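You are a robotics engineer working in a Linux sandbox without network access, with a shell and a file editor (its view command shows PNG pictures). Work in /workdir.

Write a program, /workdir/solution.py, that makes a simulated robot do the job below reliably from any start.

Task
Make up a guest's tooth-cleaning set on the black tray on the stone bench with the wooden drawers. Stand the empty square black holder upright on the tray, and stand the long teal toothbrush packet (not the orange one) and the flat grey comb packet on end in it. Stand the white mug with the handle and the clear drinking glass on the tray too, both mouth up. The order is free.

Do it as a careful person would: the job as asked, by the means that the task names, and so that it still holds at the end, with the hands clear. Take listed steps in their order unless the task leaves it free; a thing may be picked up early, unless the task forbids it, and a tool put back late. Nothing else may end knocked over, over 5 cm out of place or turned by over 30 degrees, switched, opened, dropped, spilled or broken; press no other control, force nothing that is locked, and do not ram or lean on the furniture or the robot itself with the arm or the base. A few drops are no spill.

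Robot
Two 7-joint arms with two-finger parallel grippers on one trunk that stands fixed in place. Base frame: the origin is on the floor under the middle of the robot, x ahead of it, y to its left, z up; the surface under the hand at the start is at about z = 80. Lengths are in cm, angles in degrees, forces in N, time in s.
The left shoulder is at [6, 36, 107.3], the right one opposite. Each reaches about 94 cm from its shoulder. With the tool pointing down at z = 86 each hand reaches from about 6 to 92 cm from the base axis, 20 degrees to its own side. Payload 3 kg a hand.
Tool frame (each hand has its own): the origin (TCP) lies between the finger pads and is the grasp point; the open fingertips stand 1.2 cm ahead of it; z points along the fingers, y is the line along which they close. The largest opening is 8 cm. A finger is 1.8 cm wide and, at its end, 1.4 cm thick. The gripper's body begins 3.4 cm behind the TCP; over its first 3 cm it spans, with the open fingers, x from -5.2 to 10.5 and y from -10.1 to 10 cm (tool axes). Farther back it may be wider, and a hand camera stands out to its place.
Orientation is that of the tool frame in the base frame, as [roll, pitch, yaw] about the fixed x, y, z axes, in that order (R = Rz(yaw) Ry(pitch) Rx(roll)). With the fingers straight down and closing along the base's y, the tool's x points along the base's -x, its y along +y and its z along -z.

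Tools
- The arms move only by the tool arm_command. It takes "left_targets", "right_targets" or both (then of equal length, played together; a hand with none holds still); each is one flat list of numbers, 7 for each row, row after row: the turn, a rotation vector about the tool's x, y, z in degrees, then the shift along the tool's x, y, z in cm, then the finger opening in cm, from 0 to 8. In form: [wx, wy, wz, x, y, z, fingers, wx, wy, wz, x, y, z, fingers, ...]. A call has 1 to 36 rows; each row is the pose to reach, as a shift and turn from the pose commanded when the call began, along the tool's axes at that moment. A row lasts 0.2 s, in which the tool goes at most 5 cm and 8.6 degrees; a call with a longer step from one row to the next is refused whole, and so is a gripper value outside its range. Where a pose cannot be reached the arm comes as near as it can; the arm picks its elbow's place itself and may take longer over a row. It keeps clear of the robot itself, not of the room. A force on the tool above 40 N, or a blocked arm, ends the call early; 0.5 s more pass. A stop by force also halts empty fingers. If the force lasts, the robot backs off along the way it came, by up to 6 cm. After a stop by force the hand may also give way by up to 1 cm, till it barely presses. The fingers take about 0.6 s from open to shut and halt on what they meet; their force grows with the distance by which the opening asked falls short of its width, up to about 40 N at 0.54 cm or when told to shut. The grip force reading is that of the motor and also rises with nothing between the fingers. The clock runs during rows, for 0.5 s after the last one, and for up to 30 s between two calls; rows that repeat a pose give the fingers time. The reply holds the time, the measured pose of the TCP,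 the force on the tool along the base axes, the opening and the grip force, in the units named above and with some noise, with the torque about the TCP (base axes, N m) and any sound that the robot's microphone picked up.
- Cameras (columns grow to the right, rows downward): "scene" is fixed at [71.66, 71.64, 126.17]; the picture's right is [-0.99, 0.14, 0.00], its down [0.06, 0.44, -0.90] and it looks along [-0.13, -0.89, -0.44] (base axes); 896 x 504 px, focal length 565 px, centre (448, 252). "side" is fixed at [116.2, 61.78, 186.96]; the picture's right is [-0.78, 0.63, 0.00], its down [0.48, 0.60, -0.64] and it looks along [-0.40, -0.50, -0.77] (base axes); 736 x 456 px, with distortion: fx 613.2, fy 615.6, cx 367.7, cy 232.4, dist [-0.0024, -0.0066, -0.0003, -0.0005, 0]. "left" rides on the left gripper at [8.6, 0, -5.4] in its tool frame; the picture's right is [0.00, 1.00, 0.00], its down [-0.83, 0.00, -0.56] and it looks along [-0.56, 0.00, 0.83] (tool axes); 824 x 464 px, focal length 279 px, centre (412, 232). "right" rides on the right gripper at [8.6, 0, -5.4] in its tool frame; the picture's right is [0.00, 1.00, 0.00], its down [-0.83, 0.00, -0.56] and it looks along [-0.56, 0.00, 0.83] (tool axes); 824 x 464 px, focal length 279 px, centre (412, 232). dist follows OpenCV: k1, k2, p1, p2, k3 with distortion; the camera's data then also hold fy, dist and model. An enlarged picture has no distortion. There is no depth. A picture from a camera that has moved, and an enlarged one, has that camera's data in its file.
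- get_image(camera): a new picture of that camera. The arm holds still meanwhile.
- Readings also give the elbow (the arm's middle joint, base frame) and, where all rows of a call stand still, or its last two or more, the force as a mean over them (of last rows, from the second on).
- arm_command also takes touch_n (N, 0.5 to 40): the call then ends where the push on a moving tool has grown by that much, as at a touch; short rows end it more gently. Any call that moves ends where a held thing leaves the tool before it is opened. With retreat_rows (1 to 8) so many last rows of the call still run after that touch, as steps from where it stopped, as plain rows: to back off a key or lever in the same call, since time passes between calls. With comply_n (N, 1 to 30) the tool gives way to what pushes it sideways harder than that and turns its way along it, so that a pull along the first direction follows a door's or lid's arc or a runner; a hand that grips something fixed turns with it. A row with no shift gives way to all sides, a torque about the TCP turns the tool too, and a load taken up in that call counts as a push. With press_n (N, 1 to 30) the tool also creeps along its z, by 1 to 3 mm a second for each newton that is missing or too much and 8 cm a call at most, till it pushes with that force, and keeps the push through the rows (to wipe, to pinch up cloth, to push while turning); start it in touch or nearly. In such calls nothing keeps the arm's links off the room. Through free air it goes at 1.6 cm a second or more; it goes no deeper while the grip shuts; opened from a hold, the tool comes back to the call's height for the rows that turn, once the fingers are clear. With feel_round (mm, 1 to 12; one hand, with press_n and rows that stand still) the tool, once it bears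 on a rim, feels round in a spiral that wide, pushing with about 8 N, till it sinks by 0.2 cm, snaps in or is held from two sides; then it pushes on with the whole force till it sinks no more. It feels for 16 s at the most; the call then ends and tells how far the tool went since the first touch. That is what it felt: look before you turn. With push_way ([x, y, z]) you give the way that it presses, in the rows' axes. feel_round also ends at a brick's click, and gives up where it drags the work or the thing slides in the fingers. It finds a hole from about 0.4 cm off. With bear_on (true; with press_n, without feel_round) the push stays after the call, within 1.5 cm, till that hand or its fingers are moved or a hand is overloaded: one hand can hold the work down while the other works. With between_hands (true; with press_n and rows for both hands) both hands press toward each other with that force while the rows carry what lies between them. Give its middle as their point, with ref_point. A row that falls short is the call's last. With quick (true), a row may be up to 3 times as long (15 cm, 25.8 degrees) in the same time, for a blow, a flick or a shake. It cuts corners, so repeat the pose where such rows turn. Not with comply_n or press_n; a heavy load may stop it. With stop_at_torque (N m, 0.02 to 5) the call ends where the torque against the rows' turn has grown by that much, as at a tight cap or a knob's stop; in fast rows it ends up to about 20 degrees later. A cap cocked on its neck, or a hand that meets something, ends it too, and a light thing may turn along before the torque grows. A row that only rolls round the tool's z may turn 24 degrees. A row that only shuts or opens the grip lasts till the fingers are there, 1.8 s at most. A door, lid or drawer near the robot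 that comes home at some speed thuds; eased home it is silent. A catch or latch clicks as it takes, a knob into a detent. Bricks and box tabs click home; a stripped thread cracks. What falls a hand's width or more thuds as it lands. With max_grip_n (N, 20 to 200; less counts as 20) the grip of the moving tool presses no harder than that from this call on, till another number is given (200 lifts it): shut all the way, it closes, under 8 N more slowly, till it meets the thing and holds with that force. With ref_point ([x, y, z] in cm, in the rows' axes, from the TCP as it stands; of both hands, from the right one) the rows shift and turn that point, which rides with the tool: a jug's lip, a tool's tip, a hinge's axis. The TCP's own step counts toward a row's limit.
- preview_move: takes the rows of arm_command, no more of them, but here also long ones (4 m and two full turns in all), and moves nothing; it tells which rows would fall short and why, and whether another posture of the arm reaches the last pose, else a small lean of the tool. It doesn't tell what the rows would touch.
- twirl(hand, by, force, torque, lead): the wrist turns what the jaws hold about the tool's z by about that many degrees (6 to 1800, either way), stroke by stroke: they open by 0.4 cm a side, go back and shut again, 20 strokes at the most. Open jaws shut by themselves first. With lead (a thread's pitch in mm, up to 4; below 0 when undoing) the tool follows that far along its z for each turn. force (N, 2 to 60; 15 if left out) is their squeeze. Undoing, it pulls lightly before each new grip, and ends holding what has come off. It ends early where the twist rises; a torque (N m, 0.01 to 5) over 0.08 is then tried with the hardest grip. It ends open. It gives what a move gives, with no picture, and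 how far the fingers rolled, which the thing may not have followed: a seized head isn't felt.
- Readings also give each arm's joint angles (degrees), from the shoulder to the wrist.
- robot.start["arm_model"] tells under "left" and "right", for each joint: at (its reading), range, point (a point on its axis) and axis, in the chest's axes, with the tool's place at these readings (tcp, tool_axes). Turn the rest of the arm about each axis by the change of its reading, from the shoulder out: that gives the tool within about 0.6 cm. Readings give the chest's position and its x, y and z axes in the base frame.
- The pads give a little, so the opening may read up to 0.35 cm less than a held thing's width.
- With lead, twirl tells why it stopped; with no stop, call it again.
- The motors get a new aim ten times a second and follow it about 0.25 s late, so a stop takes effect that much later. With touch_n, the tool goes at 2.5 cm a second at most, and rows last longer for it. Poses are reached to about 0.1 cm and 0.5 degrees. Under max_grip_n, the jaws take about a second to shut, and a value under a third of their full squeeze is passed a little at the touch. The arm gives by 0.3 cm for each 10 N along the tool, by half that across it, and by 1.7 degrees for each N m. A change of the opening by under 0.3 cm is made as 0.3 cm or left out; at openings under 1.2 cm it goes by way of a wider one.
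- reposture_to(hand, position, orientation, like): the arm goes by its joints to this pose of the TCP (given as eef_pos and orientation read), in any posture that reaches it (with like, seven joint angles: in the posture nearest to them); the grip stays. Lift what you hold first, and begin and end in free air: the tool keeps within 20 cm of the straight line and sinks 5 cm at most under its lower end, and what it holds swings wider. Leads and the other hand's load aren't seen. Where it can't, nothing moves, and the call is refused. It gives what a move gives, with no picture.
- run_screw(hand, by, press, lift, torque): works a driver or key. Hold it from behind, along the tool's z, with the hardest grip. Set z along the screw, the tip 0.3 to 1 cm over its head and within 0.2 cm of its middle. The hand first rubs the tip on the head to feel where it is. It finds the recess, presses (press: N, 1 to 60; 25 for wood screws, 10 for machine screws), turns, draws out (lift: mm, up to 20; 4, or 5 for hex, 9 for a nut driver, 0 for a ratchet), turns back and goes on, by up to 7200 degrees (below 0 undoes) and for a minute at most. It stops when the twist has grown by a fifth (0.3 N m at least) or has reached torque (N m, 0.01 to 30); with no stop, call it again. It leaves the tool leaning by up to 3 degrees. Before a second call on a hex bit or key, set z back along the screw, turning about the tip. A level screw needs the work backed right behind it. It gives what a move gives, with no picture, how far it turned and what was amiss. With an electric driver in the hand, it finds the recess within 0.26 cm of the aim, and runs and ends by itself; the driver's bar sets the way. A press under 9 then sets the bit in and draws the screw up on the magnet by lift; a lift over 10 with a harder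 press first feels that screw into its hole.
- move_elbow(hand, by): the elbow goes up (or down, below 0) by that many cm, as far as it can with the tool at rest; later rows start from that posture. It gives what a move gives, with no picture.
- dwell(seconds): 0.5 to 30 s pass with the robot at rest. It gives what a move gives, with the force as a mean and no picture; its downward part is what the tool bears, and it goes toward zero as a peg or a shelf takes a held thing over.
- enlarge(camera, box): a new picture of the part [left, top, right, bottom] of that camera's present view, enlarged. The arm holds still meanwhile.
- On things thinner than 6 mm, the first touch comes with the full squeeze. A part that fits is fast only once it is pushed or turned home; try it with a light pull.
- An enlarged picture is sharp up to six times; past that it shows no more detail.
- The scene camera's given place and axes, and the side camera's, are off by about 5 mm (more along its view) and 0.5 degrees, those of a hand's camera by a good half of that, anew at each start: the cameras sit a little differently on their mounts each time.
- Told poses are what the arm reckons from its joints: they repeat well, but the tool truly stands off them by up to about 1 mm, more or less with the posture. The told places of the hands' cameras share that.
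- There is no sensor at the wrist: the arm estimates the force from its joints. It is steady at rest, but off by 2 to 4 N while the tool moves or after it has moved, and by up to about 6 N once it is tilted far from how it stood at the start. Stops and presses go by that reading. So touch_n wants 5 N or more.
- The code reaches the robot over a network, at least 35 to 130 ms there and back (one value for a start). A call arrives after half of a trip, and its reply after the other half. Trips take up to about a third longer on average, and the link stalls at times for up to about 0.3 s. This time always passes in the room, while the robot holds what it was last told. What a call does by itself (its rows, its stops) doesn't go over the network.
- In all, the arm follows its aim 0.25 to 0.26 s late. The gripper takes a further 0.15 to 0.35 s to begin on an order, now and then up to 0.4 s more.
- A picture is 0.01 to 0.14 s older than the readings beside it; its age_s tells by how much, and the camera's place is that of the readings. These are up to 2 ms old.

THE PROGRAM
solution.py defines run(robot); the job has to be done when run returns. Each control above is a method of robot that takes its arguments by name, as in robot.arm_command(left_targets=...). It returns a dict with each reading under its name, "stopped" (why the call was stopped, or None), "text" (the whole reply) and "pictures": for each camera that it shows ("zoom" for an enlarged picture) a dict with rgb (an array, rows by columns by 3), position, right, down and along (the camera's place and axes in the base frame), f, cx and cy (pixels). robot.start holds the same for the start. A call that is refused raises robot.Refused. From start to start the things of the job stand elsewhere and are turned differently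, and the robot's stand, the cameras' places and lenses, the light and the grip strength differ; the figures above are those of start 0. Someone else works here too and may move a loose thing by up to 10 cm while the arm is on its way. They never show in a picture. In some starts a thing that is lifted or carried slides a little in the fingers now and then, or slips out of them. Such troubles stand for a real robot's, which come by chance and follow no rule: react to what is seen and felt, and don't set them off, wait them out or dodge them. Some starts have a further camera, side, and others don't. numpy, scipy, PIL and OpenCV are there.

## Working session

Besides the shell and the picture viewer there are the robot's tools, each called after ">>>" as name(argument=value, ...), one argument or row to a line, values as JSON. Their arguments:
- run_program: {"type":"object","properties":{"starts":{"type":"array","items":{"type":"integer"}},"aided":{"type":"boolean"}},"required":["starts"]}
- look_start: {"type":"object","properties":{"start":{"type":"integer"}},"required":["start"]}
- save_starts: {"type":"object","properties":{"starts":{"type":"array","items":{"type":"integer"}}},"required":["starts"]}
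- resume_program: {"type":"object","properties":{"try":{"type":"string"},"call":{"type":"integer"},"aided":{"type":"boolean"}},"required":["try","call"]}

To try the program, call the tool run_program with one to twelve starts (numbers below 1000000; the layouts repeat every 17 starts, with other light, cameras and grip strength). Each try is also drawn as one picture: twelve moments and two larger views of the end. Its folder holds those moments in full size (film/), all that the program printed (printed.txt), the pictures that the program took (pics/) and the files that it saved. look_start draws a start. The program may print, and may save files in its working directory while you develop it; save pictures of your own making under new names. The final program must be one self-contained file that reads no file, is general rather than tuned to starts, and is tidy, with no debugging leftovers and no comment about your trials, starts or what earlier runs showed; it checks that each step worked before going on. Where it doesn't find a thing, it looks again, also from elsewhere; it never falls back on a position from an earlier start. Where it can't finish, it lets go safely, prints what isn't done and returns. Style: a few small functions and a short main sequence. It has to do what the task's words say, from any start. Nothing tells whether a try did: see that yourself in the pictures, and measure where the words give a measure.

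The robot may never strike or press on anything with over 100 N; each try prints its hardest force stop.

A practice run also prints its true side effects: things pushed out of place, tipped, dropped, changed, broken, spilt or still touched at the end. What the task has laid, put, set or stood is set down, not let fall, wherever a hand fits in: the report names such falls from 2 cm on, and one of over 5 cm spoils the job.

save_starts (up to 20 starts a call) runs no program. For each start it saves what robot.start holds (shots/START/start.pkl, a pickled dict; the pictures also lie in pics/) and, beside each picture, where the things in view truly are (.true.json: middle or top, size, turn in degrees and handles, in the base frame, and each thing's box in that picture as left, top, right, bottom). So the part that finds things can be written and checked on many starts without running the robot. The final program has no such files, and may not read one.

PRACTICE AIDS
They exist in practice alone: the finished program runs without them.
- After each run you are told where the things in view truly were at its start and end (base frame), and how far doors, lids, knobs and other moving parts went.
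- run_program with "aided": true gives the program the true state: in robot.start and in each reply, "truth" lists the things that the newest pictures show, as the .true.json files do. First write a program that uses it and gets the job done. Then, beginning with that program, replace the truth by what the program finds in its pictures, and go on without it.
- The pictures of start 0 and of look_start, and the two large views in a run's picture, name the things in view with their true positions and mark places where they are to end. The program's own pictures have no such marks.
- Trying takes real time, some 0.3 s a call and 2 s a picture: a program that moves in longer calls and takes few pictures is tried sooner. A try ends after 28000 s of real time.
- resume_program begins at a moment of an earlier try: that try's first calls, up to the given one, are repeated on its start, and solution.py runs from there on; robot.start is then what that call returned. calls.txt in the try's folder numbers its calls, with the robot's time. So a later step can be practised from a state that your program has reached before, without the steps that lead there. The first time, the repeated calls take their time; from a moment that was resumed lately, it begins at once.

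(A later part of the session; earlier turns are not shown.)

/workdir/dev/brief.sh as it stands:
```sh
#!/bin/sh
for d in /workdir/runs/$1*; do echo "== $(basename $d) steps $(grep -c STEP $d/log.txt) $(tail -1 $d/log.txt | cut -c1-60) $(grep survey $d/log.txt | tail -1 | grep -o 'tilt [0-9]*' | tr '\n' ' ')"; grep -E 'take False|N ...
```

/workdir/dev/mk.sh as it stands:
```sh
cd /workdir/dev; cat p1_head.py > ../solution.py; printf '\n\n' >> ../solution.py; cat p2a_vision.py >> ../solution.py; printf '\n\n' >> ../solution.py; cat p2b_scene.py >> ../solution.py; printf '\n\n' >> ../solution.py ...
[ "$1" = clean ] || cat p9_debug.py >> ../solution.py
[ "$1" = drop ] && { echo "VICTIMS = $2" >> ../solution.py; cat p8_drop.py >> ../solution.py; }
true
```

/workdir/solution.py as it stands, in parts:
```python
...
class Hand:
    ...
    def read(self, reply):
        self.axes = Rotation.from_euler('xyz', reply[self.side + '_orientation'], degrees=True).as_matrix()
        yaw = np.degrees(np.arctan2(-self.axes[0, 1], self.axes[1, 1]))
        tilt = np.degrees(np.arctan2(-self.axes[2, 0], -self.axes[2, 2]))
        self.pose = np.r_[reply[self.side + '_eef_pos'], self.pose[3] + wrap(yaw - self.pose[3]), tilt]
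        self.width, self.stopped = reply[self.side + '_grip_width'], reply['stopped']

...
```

>>> run_program(
  starts=[158,161,162,163,164,165,166,167,168,169,170,171],
  aided=true,
)

```text
start 158: the program ran to its end; ended at 355 s after 156 calls; force stops 0; side effects: none; picture: runs/022_start158/film.png
truly, at the start (base frame, cm): amenity holder middle [76.0, 3.0, 84.8], turned -180.0 degrees; amenity tray top [69.4, -55.9, 80.3], turned -73.0 degrees; toothbrush packet middle [68.0, 19.0, 80.7], turned -90.0 degrees; spare amenity holder top [76.0, 3.0, 80.4], turned -180.0 degrees; comb packet middle [65.0, 11.0, 80.3], turned -90.0 degrees; tooth mug middle [58.9, -19.0, 84.7], turned 168.0 degrees; tumbler middle [57.1, 2.1, 84.6], turned 111.0 degrees; amenity tray middle [69.4, -55.9, 80.9], turned -73.0 degrees
truly, at the end (base frame, cm): amenity holder middle [60.5, -55.1, 85.2], turned -150.0 degrees; amenity tray top [69.4, -55.9, 80.3], turned -73.0 degrees; toothbrush packet middle [61.8, -57.6, 92.2], turned 31.0 degrees; spare amenity holder top [60.5, -55.1, 80.8], turned -150.0 degrees; comb packet middle [59.0, -52.4, 90.3], turned 30.0 degrees; tooth mug middle [74.4, -49.8, 85.1], turned 178.0 degrees; tumbler middle [70.2, -58.9, 85.0], turned 104.0 degrees; amenity tray middle [69.4, -55.9, 80.9], turned -73.0 degrees
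truly, parts that move: cup drawer slides from 0 (shut) to 380 (open) mm: 0 at the start, 0 to 0 on the way, 0 at the end; comb drawer slides from 0 (shut) to 380 (open) mm: 0 at the start, 0 to 0 on the way, 0 at the end; dental kit drawer slides from 0 (shut) to 380 (open) mm: 0 at the start, 0 to 0 on the way, 0 at the end; spare soap pump slides from 0 (shut) to 13 (open) mm: -0 at the start, -0 to -0 on the way, -0 at the end; tissue drawer slides from 0 (shut) to 380 (open) mm: 0 at the start, 0 to 0 on the way, 0 at the end
The set is made up.

start 161: the program ran to its end; ended at 369 s after 165 calls; force stops 0; side effects: none; picture: runs/022_start161/film.png
truly, at the start (base frame, cm): amenity holder middle [76.0, 8.0, 84.8], turned -180.0 degrees; amenity tray top [65.2, -30.9, 80.3], turned -21.0 degrees; toothbrush packet middle [68.0, 24.0, 80.7], turned -90.0 degrees; spare amenity holder top [76.0, 8.0, 80.4], turned -180.0 degrees; comb packet middle [65.0, 16.0, 80.3], turned -90.0 degrees; tooth mug middle [74.2, -4.0, 84.7], turned 180.0 degrees; tumbler middle [62.2, 3.7, 84.6], turned 13.0 degrees; amenity tray middle [65.2, -30.9, 80.9], turned -21.0 degrees; shower cap packet middle [88.0, 30.5, 80.5]
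truly, at the end (base frame, cm): amenity holder middle [65.1, -22.1, 85.2], turned 160.0 degrees; amenity tray top [65.2, -30.9, 80.3], turned -22.0 degrees; toothbrush packet middle [68.1, -23.3, 92.2], turned 70.0 degrees; spare amenity holder top [65.1, -22.1, 80.8], turned 160.0 degrees; comb packet middle [61.7, -20.8, 90.3], turned 70.0 degrees; tooth mug middle [58.2, -35.7, 85.1], turned 100.0 degrees; tumbler middle [68.6, -31.7, 85.0], turned 15.0 degrees; amenity tray middle [65.2, -30.9, 80.9], turned -22.0 degrees
truly, parts that move: comb drawer slides from 0 (shut) to 380 (open) mm: 0 at the start, 0 to 0 on the way, 0 at the end; spare soap pump slides from 0 (shut) to 13 (open) mm: -0 at the start, -0 to -0 on the way, -0 at the end; cup drawer slides from 0 (shut) to 380 (open) mm: 0 at the start, 0 to 0 on the way, 0 at the end; dental kit drawer slides from 0 (shut) to 380 (open) mm: 0 at the start, 0 to 0 on the way, 0 at the end; tissue drawer slides from 0 (shut) to 380 (open) mm: 0 at the start, 0 to 0 on the way, 0 at the end
The set is made up.

start 162: the program ran to its end; ended at 376 s after 160 calls; force stops 0; side effects: none; picture: runs/022_start162/film.png
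truly, at the start (base frame, cm): amenity holder middle [74.2, 10.0, 84.8], turned -1.0 degrees; amenity tray top [66.4, -30.1, 80.3], turned 153.0 degrees; toothbrush packet middle [68.0, 29.0, 80.7], turned -90.0 degrees; spare amenity holder top [74.2, 10.0, 80.4], turned -1.0 degrees; comb packet middle [65.0, 21.0, 80.3], turned -90.0 degrees; tooth mug middle [73.4, -4.7, 84.7], turned -9.0 degrees; tumbler middle [63.4, 6.2, 84.6], turned 7.0 degrees; amenity tray middle [66.4, -30.1, 80.9], turned 153.0 degrees; blue-banded cup's bag middle [89.0, -13.1, 84.8]; blue-banded cup middle [89.0, -13.0, 84.2], turned 30.0 degrees
truly, at the end (base frame, cm): amenity holder middle [67.1, -21.7, 85.2], turned -150.0 degrees; amenity tray top [66.4, -30.1, 80.3], turned 153.0 degrees; toothbrush packet middle [68.2, -24.4, 92.2], turned -151.0 degrees; spare amenity holder top [67.1, -21.7, 80.8], turned -150.0 degrees; comb packet middle [65.3, -19.1, 90.3], turned 30.0 degrees; tooth mug middle [60.8, -36.6, 85.1], turned -21.0 degrees; tumbler middle [69.4, -31.5, 85.0], turned 6.0 degrees; amenity tray middle [66.4, -30.1, 80.9], turned 153.0 degrees
truly, parts that move: comb drawer slides from 0 (shut) to 380 (open) mm: 0 at the start, 0 to 0 on the way, 0 at the end; cup drawer slides from 0 (shut) to 380 (open) mm: 0 at the start, 0 to 0 on the way, 0 at the end; spare soap pump slides from 0 (shut) to 13 (open) mm: -0 at the start, -0 to -0 on the way, -0 at the end; dental kit drawer slides from 0 (shut) to 380 (open) mm: 0 at the start, 0 to 0 on the way, 0 at the end; tissue drawer slides from 0 (shut) to 380 (open) mm: 0 at the start, 0 to 0 on the way, 0 at the end
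The set is made up.

start 163: the program ran to its end; ended at 309 s after 137 calls; force stops 0; side effects: none; picture: runs/022_start163/film.png
truly, at the start (base frame, cm): amenity holder middle [70.8, -1.2, 84.8], turned 179.0 degrees; amenity tray top [69.6, -43.9, 80.3], turned 113.0 degrees; toothbrush packet middle [68.0, 24.0, 80.7], turned -90.0 degrees; spare amenity holder top [70.8, -1.2, 80.4], turned 179.0 degrees; comb packet middle [60.0, 12.1, 80.3], turned -47.0 degrees; tooth mug middle [75.9, -20.9, 84.7], turned 23.0 degrees; tumbler middle [58.3, -17.8, 84.6], turned 148.0 degrees; amenity tray middle [69.6, -43.9, 80.9], turned 113.0 degrees; green-banded cup's bag middle [90.0, -6.0, 84.8]; shower cap packet middle [88.0, 30.5, 80.5]; green-banded cup middle [90.0, -6.0, 84.2], turned 100.0 degrees; toothbrush packet middle [94.0, 17.0, 80.7], turned -88.0 degrees; spare soap pump middle [103.5, 9.1, 98.4], slid to -0.0 (shut 0.0, open 1.3); comb drawer middle [73.6, -39.2, 66.5], slid to 0.0 (shut 0.0, open 38.0); blue-banded cup's bag middle [89.0, -18.1, 84.8]; blue-banded cup middle [89.0, -18.0, 84.2], turned 30.0 degrees
truly, at the end (base frame, cm): amenity holder middle [60.8, -44.0, 85.2], turned -170.0 degrees; amenity tray top [69.6, -43.9, 80.3], turned 113.0 degrees; toothbrush packet middle [60.7, -46.9, 92.2], turned 8.0 degrees; spare amenity holder top [60.8, -44.0, 80.8], turned -170.0 degrees; comb packet middle [60.3, -40.9, 90.3], turned 10.0 degrees; tooth mug middle [77.2, -38.6, 85.1], turned -33.0 degrees; tumbler middle [70.9, -47.5, 85.0], turned 148.0 degrees; amenity tray middle [69.6, -43.9, 80.9], turned 113.0 degrees
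truly, parts that move: spare soap pump slides from 0 (shut) to 13 (open) mm: -0 at the start, -0 to -0 on the way, -0 at the end; comb drawer slides from 0 (shut) to 380 (open) mm: 0 at the start, 0 to 0 on the way, 0 at the end; cup drawer slides from 0 (shut) to 380 (open) mm: 0 at the start, 0 to 0 on the way, 0 at the end; dental kit drawer slides from 0 (shut) to 380 (open) mm: 0 at the start, 0 to 0 on the way, 0 at the end; tissue drawer slides from 0 (shut) to 380 (open) mm: 0 at the start, 0 to 0 on the way, 0 at the end
The set is made up.

start 164: the program ran to its end; ended at 316 s after 136 calls; force stops 0; side effects: none; picture: runs/022_start164/film.png
truly, at the start (base frame, cm): amenity holder middle [76.0, 8.0, 84.8], turned 180.0 degrees; amenity tray top [65.3, -48.7, 80.3], turned -109.0 degrees; toothbrush packet middle [68.6, 24.9, 80.7], turned -88.0 degrees; spare amenity holder top [76.0, 8.0, 80.4], turned 180.0 degrees; comb packet middle [65.0, 16.0, 80.3], turned -90.0 degrees; tooth mug middle [71.4, -8.4, 84.7], turned -100.0 degrees; tumbler middle [57.9, 1.6, 84.6], turned 12.0 degrees; amenity tray middle [65.3, -48.7, 80.9], turned -109.0 degrees; blue-banded cup's bag middle [89.0, -18.1, 84.8]; blue-banded cup middle [89.0, -18.0, 84.2], turned 30.0 degrees; cup drawer middle [73.6, 3.0, 66.5], slid to 0.0 (shut 0.0, open 38.0); green-banded cup's bag middle [90.0, -6.0, 84.8]; green-banded cup middle [90.0, -6.0, 84.2], turned 100.0 degrees; comb drawer middle [73.6, -39.2, 66.5], slid to 0.0 (shut 0.0, open 38.0)
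truly, at the end (base frame, cm): amenity holder middle [58.3, -43.0, 85.2], turned 170.0 degrees; amenity tray top [65.3, -48.7, 80.3], turned -109.0 degrees; toothbrush packet middle [57.4, -45.7, 92.2], turned -10.0 degrees; spare amenity holder top [58.3, -43.0, 80.8], turned 170.0 degrees; comb packet middle [58.7, -39.8, 90.3], turned -9.0 degrees; tooth mug middle [73.8, -49.4, 85.1], turned -102.0 degrees; tumbler middle [64.0, -52.4, 85.0], turned 12.0 degrees; amenity tray middle [65.3, -48.7, 80.9], turned -109.0 degrees
truly, parts that move: cup drawer slides from 0 (shut) to 380 (open) mm: 0 at the start, 0 to 0 on the way, 0 at the end; comb drawer slides from 0 (shut) to 380 (open) mm: 0 at the start, 0 to 0 on the way, 0 at the end; spare soap pump slides from 0 (shut) to 13 (open) mm: -0 at the start, -0 to -0 on the way, -0 at the end; dental kit drawer slides from 0 (shut) to 380 (open) mm: 0 at the start, 0 to 0 on the way, 0 at the end; tissue drawer slides from 0 (shut) to 380 (open) mm: 0 at the start, 0 to 0 on the way, 0 at the end
The set is made up.

start 165: the program ran to its end; ended at 313 s after 139 calls; force stops 0; side effects: none; picture: runs/022_start165/film.png
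truly, at the start (base frame, cm): amenity holder middle [76.0, 13.0, 84.8], turned 180.0 degrees; amenity tray top [66.3, -33.4, 80.3], turned -103.0 degrees; toothbrush packet middle [64.5, 26.7, 80.7], turned -91.0 degrees; spare amenity holder top [76.0, 13.0, 80.4], turned 180.0 degrees; comb packet middle [65.0, 21.0, 80.3], turned -90.0 degrees; tooth mug middle [74.2, 1.0, 84.7], turned 180.0 degrees; tumbler middle [70.9, -11.8, 84.6], turned -1.0 degrees; amenity tray middle [66.3, -33.4, 80.9], turned -103.0 degrees
truly, at the end (base frame, cm): amenity holder middle [58.9, -29.4, 85.2], turned 110.0 degrees; amenity tray top [66.3, -33.4, 80.3], turned -103.0 degrees; toothbrush packet middle [59.9, -32.5, 92.2], turned 20.0 degrees; spare amenity holder top [58.9, -29.4, 80.8], turned 110.0 degrees; comb packet middle [57.6, -26.0, 90.3], turned 20.0 degrees; tooth mug middle [63.5, -37.4, 85.1], turned -176.0 degrees; tumbler middle [75.2, -31.4, 85.0], turned -2.0 degrees; amenity tray middle [66.3, -33.4, 80.9], turned -103.0 degrees
truly, parts that move: comb drawer slides from 0 (shut) to 380 (open) mm: 0 at the start, 0 to 0 on the way, 0 at the end; spare soap pump slides from 0 (shut) to 13 (open) mm: -0 at the start, -0 to -0 on the way, -0 at the end; cup drawer slides from 0 (shut) to 380 (open) mm: 0 at the start, 0 to 0 on the way, 0 at the end; dental kit drawer slides from 0 (shut) to 380 (open) mm: 0 at the start, 0 to 0 on the way, 0 at the end; tissue drawer slides from 0 (shut) to 380 (open) mm: 0 at the start, 0 to 0 on the way, 0 at the end
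The set is made up.

start 166: the program ran to its end; ended at 320 s after 136 calls; force stops 0; side effects: none; picture: runs/022_start166/film.png
truly, at the start (base frame, cm): amenity holder middle [76.0, 3.0, 84.8], turned 180.0 degrees; amenity tray top [69.4, -48.3, 80.3], turned 64.0 degrees; toothbrush packet middle [68.0, 19.0, 80.7], turned -90.0 degrees; spare amenity holder top [76.0, 3.0, 80.4], turned 180.0 degrees; comb packet middle [65.0, 11.0, 80.3], turned -90.0 degrees; tooth mug middle [74.2, -9.0, 84.7], turned 180.0 degrees; tumbler middle [59.3, -3.0, 84.6], turned -62.0 degrees; shower cap packet middle [88.0, 25.5, 80.5]; amenity tray middle [69.4, -48.3, 80.9], turned 64.0 degrees
truly, at the end (base frame, cm): amenity holder middle [63.2, -41.5, 85.2], turned -140.0 degrees; amenity tray top [69.4, -48.3, 80.3], turned 64.0 degrees; toothbrush packet middle [64.9, -43.8, 92.2], turned 40.0 degrees; spare amenity holder top [63.2, -41.5, 80.8], turned -140.0 degrees; comb packet middle [61.1, -39.1, 90.3], turned 40.0 degrees; tooth mug middle [76.7, -48.3, 85.1], turned 162.0 degrees; tumbler middle [67.6, -50.9, 85.0], turned -65.0 degrees; amenity tray middle [69.4, -48.3, 80.9], turned 64.0 degrees
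truly, parts that move: comb drawer slides from 0 (shut) to 380 (open) mm: 0 at the start, 0 to 0 on the way, 0 at the end; cup drawer slides from 0 (shut) to 380 (open) mm: 0 at the start, 0 to 0 on the way, 0 at the end; spare soap pump slides from 0 (shut) to 13 (open) mm: -0 at the start, -0 to -0 on the way, -0 at the end; dental kit drawer slides from 0 (shut) to 380 (open) mm: 0 at the start, 0 to 0 on the way, 0 at the end; tissue drawer slides from 0 (shut) to 380 (open) mm: 0 at the start, 0 to 0 on the way, 0 at the end
The set is made up.

start 167: the program ran to its end; ended at 366 s after 161 calls; force stops 0; side effects: none; picture: runs/022_start167/film.png
truly, at the start (base frame, cm): amenity holder middle [76.0, 13.0, 84.8], turned 180.0 degrees; amenity tray top [65.2, -27.2, 80.3], turned -162.0 degrees; toothbrush packet middle [68.0, 29.0, 80.7], turned -90.0 degrees; spare amenity holder top [76.0, 13.0, 80.4], turned 180.0 degrees; comb packet middle [65.0, 21.0, 80.3], turned -90.0 degrees; tooth mug middle [72.9, -0.2, 84.7], turned -77.0 degrees; tumbler middle [59.1, -2.8, 84.6], turned 84.0 degrees; amenity tray middle [65.2, -27.2, 80.9], turned -162.0 degrees; shower cap packet middle [88.0, 35.5, 80.5]
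truly, at the end (base frame, cm): amenity holder middle [59.8, -20.8, 85.2], turned -160.0 degrees; amenity tray top [65.2, -27.2, 80.3], turned -162.0 degrees; toothbrush packet middle [61.0, -23.3, 92.2], turned 20.0 degrees; spare amenity holder top [59.8, -20.8, 80.8], turned -160.0 degrees; comb packet middle [58.8, -17.7, 90.3], turned 20.0 degrees; tooth mug middle [69.1, -28.2, 85.1], turned -70.0 degrees; tumbler middle [64.4, -37.1, 85.0], turned 84.0 degrees; amenity tray middle [65.2, -27.2, 80.9], turned -162.0 degrees
truly, parts that move: cup drawer slides from 0 (shut) to 380 (open) mm: 0 at the start, 0 to 0 on the way, 0 at the end; comb drawer slides from 0 (shut) to 380 (open) mm: 0 at the start, 0 to 0 on the way, 0 at the end; spare soap pump slides from 0 (shut) to 13 (open) mm: -0 at the start, -0 to -0 on the way, -0 at the end; dental kit drawer slides from 0 (shut) to 380 (open) mm: 0 at the start, 0 to 0 on the way, 0 at the end; tissue drawer slides from 0 (shut) to 380 (open) mm: 0 at the start, 0 to 0 on the way, 0 at the end
The set is made up.

start 168: the program ran to its end; ended at 402 s after 179 calls; force stops 0; side effects: none; picture: runs/022_start168/film.png
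truly, at the start (base frame, cm): amenity holder middle [81.0, 13.0, 84.8], turned -180.0 degrees; amenity tray top [76.7, -34.2, 80.3], turned 112.0 degrees; toothbrush packet middle [73.0, 29.0, 80.7], turned -90.0 degrees; spare amenity holder top [81.0, 13.0, 80.4], turned -180.0 degrees; comb packet middle [66.5, 21.1, 80.3], turned -85.0 degrees; tooth mug middle [79.2, 1.0, 84.7], turned 180.0 degrees; tumbler middle [64.3, 3.5, 84.6], turned -42.0 degrees; amenity tray middle [76.7, -34.2, 80.9], turned 112.0 degrees; blue-banded cup's bag middle [94.0, -13.0, 84.8]; blue-banded cup middle [94.0, -13.0, 84.2], turned 30.0 degrees
truly, at the end (base frame, cm): amenity holder middle [68.1, -34.1, 85.2], turned -150.0 degrees; amenity tray top [76.7, -34.2, 80.3], turned 111.0 degrees; toothbrush packet middle [69.4, -36.7, 92.2], turned -150.0 degrees; spare amenity holder top [68.1, -34.1, 80.8], turned -150.0 degrees; comb packet middle [66.4, -31.5, 90.3], turned 30.0 degrees; tooth mug middle [81.2, -28.3, 85.1], turned -176.0 degrees; tumbler middle [77.8, -38.0, 85.0], turned -41.0 degrees; amenity tray middle [76.7, -34.2, 80.9], turned 111.0 degrees
truly, parts that move: comb drawer slides from 0 (shut) to 380 (open) mm: 0 at the start, 0 to 0 on the way, 0 at the end; cup drawer slides from 0 (shut) to 380 (open) mm: 0 at the start, 0 to 0 on the way, 0 at the end; spare soap pump slides from 0 (shut) to 13 (open) mm: -0 at the start, -0 to -0 on the way, -0 at the end; dental kit drawer slides from 0 (shut) to 380 (open) mm: 0 at the start, 0 to 0 on the way, 0 at the end; tissue drawer slides from 0 (shut) to 380 (open) mm: 0 at the start, 0 to 0 on the way, 0 at the end
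The set is made up.

start 169: the program ran to its end; ended at 316 s after 140 calls; force stops 0; side effects: none; picture: runs/022_start169/film.png
truly, at the start (base frame, cm): amenity holder middle [76.0, 3.0, 84.8], turned -180.0 degrees; amenity tray top [71.8, -47.7, 80.3], turned -117.0 degrees; toothbrush packet middle [68.0, 19.0, 80.7], turned -90.0 degrees; spare amenity holder top [76.0, 3.0, 80.4], turned -180.0 degrees; comb packet middle [65.0, 11.0, 80.3], turned -90.0 degrees; tooth mug middle [74.2, -9.0, 84.7], turned 180.0 degrees; tumbler middle [61.3, 0.8, 84.6], turned 104.0 degrees; amenity tray middle [71.8, -47.7, 80.9], turned -117.0 degrees; shower cap packet middle [88.0, 25.5, 80.5]; toothbrush packet middle [94.0, 12.0, 80.7], turned -88.0 degrees; cup drawer middle [73.6, -2.0, 66.5], slid to 0.0 (shut 0.0, open 38.0); comb drawer middle [73.6, -44.1, 66.5], slid to 0.0 (shut 0.0, open 38.0); green-banded cup's bag middle [90.0, -10.9, 84.8]; blue-banded cup's bag middle [89.0, -23.0, 84.8]; green-banded cup middle [90.0, -11.0, 84.2], turned 100.0 degrees; blue-banded cup middle [89.0, -23.0, 84.2], turned 30.0 degrees
truly, at the end (base frame, cm): amenity holder middle [66.0, -40.9, 85.2], turned -140.0 degrees; amenity tray top [71.8, -47.7, 80.3], turned -117.0 degrees; toothbrush packet middle [67.9, -43.0, 92.2], turned 40.0 degrees; spare amenity holder top [66.0, -40.9, 80.8], turned -140.0 degrees; comb packet middle [64.1, -38.4, 90.3], turned 40.0 degrees; tooth mug middle [79.2, -47.7, 85.1], turned 151.0 degrees; tumbler middle [70.1, -50.3, 85.0], turned 101.0 degrees; amenity tray middle [71.8, -47.7, 80.9], turned -117.0 degrees
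truly, parts that move: cup drawer slides from 0 (shut) to 380 (open) mm: 0 at the start, 0 to 0 on the way, 0 at the end; comb drawer slides from 0 (shut) to 380 (open) mm: 0 at the start, 0 to 0 on the way, 0 at the end; spare soap pump slides from 0 (shut) to 13 (open) mm: -0 at the start, -0 to -0 on the way, -0 at the end; dental kit drawer slides from 0 (shut) to 380 (open) mm: 0 at the start, 0 to 0 on the way, 0 at the end; tissue drawer slides from 0 (shut) to 380 (open) mm: 0 at the start, 0 to 0 on the way, 0 at the end
The set is made up.

start 170: the program ran to its end; ended at 376 s after 162 calls; force stops 0; side effects: none; picture: runs/022_start170/film.png
truly, at the start (base frame, cm): amenity holder middle [81.0, 8.0, 84.8], turned -180.0 degrees; amenity tray top [76.3, -47.1, 80.3], turned -41.0 degrees; toothbrush packet middle [73.0, 24.0, 80.7], turned -90.0 degrees; spare amenity holder top [81.0, 8.0, 80.4], turned -180.0 degrees; comb packet middle [70.0, 16.0, 80.3], turned -90.0 degrees; tooth mug middle [80.4, -12.4, 84.7], turned 15.0 degrees; tumbler middle [62.8, -2.3, 84.6], turned 54.0 degrees; amenity tray middle [76.3, -47.1, 80.9], turned -41.0 degrees; cup drawer middle [78.6, 3.0, 66.5], slid to 0.0 (shut 0.0, open 38.0); shower cap packet middle [93.0, 30.5, 80.5]
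truly, at the end (base frame, cm): amenity holder middle [79.4, -38.7, 85.2], turned 139.0 degrees; amenity tray top [76.3, -47.1, 80.3], turned -41.0 degrees; toothbrush packet middle [82.0, -40.8, 92.2], turned -130.0 degrees; spare amenity holder top [79.4, -38.7, 80.8], turned 139.0 degrees; comb packet middle [76.8, -36.1, 90.3], turned 50.0 degrees; tooth mug middle [69.1, -49.8, 85.1], turned 54.0 degrees; tumbler middle [78.9, -49.6, 85.0], turned 54.0 degrees; amenity tray middle [76.3, -47.1, 80.9], turned -41.0 degrees
truly, parts that move: cup drawer slides from 0 (shut) to 380 (open) mm: 0 at the start, 0 to 0 on the way, 0 at the end; spare soap pump slides from 0 (shut) to 13 (open) mm: -0 at the start, -0 to -0 on the way, -0 at the end; comb drawer slides from 0 (shut) to 380 (open) mm: 0 at the start, 0 to 0 on the way, 0 at the end; dental kit drawer slides from 0 (shut) to 380 (open) mm: 0 at the start, 0 to 0 on the way, 0 at the end; tissue drawer slides from 0 (shut) to 380 (open) mm: 0 at the start, 0 to 0 on the way, 0 at the end
The set is made up.

start 171: the program ran to its end; ended at 366 s after 160 calls; force stops 0; side effects: none; picture: runs/022_start171/film.png
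truly, at the start (base frame, cm): amenity holder middle [76.0, 13.0, 84.8], turned -180.0 degrees; amenity tray top [74.3, -38.3, 80.3], turned -68.0 degrees; toothbrush packet middle [68.0, 29.0, 80.7], turned -90.0 degrees; spare amenity holder top [76.0, 13.0, 80.4], turned -180.0 degrees; comb packet middle [65.0, 21.0, 80.3], turned -90.0 degrees; tooth mug middle [71.6, -9.6, 84.7], turned 4.0 degrees; tumbler middle [61.2, 7.0, 84.6], turned -151.0 degrees; amenity tray middle [74.3, -38.3, 80.9], turned -68.0 degrees; blue-banded cup's bag middle [89.0, -13.0, 84.8]; blue-banded cup middle [89.0, -13.0, 84.2], turned 30.0 degrees; spare soap pump middle [103.5, 14.1, 98.4], slid to -0.0 (shut 0.0, open 1.3); green-banded cup's bag middle [90.0, -0.9, 84.8]; green-banded cup middle [90.0, -1.0, 84.2], turned 100.0 degrees; toothbrush packet middle [94.0, 22.0, 80.7], turned -88.0 degrees; shower cap packet middle [88.0, 35.5, 80.5]; comb drawer middle [73.6, -34.1, 66.5], slid to 0.0 (shut 0.0, open 38.0)
truly, at the end (base frame, cm): amenity holder middle [65.5, -38.5, 85.2], turned -150.0 degrees; amenity tray top [74.3, -38.3, 80.3], turned -68.0 degrees; toothbrush packet middle [66.5, -41.2, 92.2], turned -152.0 degrees; spare amenity holder top [65.5, -38.5, 80.8], turned -150.0 degrees; comb packet middle [63.9, -35.8, 90.3], turned 30.0 degrees; tooth mug middle [81.9, -33.4, 85.1], turned -39.0 degrees; tumbler middle [75.5, -42.2, 85.0], turned -147.0 degrees; amenity tray middle [74.3, -38.3, 80.9], turned -68.0 degrees
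truly, parts that move: spare soap pump slides from 0 (shut) to 13 (open) mm: -0 at the start, -0 to -0 on the way, -0 at the end; comb drawer slides from 0 (shut) to 380 (open) mm: 0 at the start, 0 to 0 on the way, 0 at the end; cup drawer slides from 0 (shut) to 380 (open) mm: 0 at the start, 0 to 0 on the way, 0 at the end; dental kit drawer slides from 0 (shut) to 380 (open) mm: 0 at the start, 0 to 0 on the way, 0 at the end; tissue drawer slides from 0 (shut) to 380 (open) mm: 0 at the start, 0 to 0 on the way, 0 at the end
The set is made up.
```

```bash
cd /workdir/dev; sh brief.sh 022 170 4 | grep -v "slant"; grep -c STOP ../runs/02[012]*/log.txt | grep -v ":0"; mkdir -p old22; cp p*.py old22/; sh mk.sh clean; cd ..; wc -l solution.py; grep -n -i -E "truth|debug|open\(|pickle|start [0-9]|trial|print" solution.py; python -m pyflakes solution.py 2>&1 | head; python - <<'E'
import ast,re
src=open('/workdir/solution.py').read(); t=ast.parse(src)
names=[n.name for n in ast.walk(t) if isinstance(n,(ast.FunctionDef,ast.ClassDef))]+[x.id for n in t.body if isinstance(n,ast.Assign) for tg in n.targets for x in ast.walk(tg) if isinstance(x,ast.Name)]
print([n for n in names if len(re.findall(r'\b'+n+r'\b',src))<2]); print(sorted([(n.end_lineno-n.lineno+1,n.name) for n in ast.walk(t) if isinstance(n,ast.FunctionDef)])[-6:])
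print([i+1 for i,l in enumerate(src.split('\n')) if l.startswith('# ---') and src.split('\n')[i-2].strip()])
E
```

```text
== 022_start158 steps 6 DONE [] tilt 87 tilt 92 
   again 6 mug [0.03 0.22] MOVED
   take False 2.98 33.1
survey 36 53.0 -66.0 tr 0.23 0.3/0 | ho 0.26 0.6/89 BAD | mu 0.35 0.5/1 | gl 0.24 0.3/0 | to 0.38 0.3/0 | co 0.46 0.2/1 35.4s
== 022_start161 steps 6 DONE [] tilt 89 tilt 95 
survey 5 53.0 -61.0 tr 0.45 0.1/1 | ho 0.28 0.2/0 | mu 0.31 0.2/0 | gl 0.40 0.1/0 | to 0.19 0.1/1 | co 0.29 2.5/0 BAD 20.1s
survey 13 53.0 -61.0 tr 0.39 0.0/0 | ho 0.31 0.2/1 | mu 0.30 0.2/1 | gl 0.41 0.2/0 | to MISSING | co 0.27 2.4/0 BAD 33.0s
   again 18 glass [0.08 0.32] MOVED
   take False 2.99 106.5
== 022_start162 steps 6 DONE [] tilt 86 tilt 95 
== 022_start163 steps 5 DONE [] tilt 87 tilt 93 
survey 49 53.0 -61.0 tr 0.24 0.2/0 | ho 0.17 0.4/1 | mu 0.37 0.2/0 | gl 0.32 0.2/0 | to* 0.22 3.9/0 BAD tilt 87 | co* 0.34 0.3/0 tilt 93 33.2s
== 022_start164 steps 5 DONE [] tilt 87 tilt 94 
survey 5 53.0 -61.0 tr 0.35 0.3/0 | ho 0.26 0.0/0 | mu 0.33 0.2/0 | gl 0.42 0.1/0 | to 0.23 0.1/1 | co 0.29 2.7/0 BAD 19.7s
survey 21 53.0 -61.0 tr 0.27 0.3/0 | ho 0.29 0.1/1 | mu 0.39 0.3/2 | gl 0.32 0.1/0 | to 0.23 0.1/1 | co 0.30 2.7/0 BAD 26.3s
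== 022_start165 steps 5 DONE [] tilt 87 tilt 94 
survey 13 53.0 -56.0 tr 0.35 0.3/0 | ho 0.24 0.6/90 BAD | mu 0.30 0.5/1 | gl 0.37 0.1/0 | to 0.33 0.7/0 | co 0.33 0.4/0 22.7s
survey 21 53.0 -56.0 tr 0.31 0.3/0 | ho 0.26 0.5/90 BAD | mu 0.32 0.3/0 | gl 0.37 0.1/0 | to 0.35 0.6/0 | co 0.31 0.4/0 24.8s
== 022_start166 steps 5 DONE [] tilt 86 tilt 92 
== 022_start167 steps 6 DONE [] tilt 87 tilt 94 
== 022_start168 steps 7 DONE [] tilt 86 tilt 94 
   again 6 mug [0.05 0.1 ] MOVED
   take False 2.99 31.9
== 022_start169 steps 5 DONE [] tilt 87 tilt 93 
== 022_start170 steps 6 DONE [] tilt 85 tilt 93 
== 022_start171 steps 6 DONE [] tilt 86 tilt 93 
973 solution.py
135:def footprint(name):
393:        trials = places[:, None] + RNG.normal(size=(len(places), 40, 6)) * spread * scale
394:        trials[:, 0] = places
395:        scores = match(views, thing, trials, blur)
396:        places = trials[range(len(places)), scores.argmax(1)]
596:        base = to_base(self.places[name], footprint(name))
688:    room = scene.gap(np.concatenate([to_base(places, footprint(name)), to_base(poses, hand_points())], -2), name)
801:    room, away = scene.bare_room(to_base(spots, footprint(name)), name), norm(spots[:, :2] - start[:2])
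829:    rim = turned(to_base(goals, footprint(name))[..., :2] - tray[:2], -tray[3])
968:        print('A move was refused:', reason)
973:    print('Not done: ' + ', '.join(scene.left_to_do()) if scene.left_to_do() else 'The set is made up.')
python3.13: No module named pyflakes
[]
[(16, 'insert'), (17, 'plan_step'), (18, 'find_route'), (18, 'move'), (19, 'plan_carry'), (21, 'plan_standing')]
[]
```

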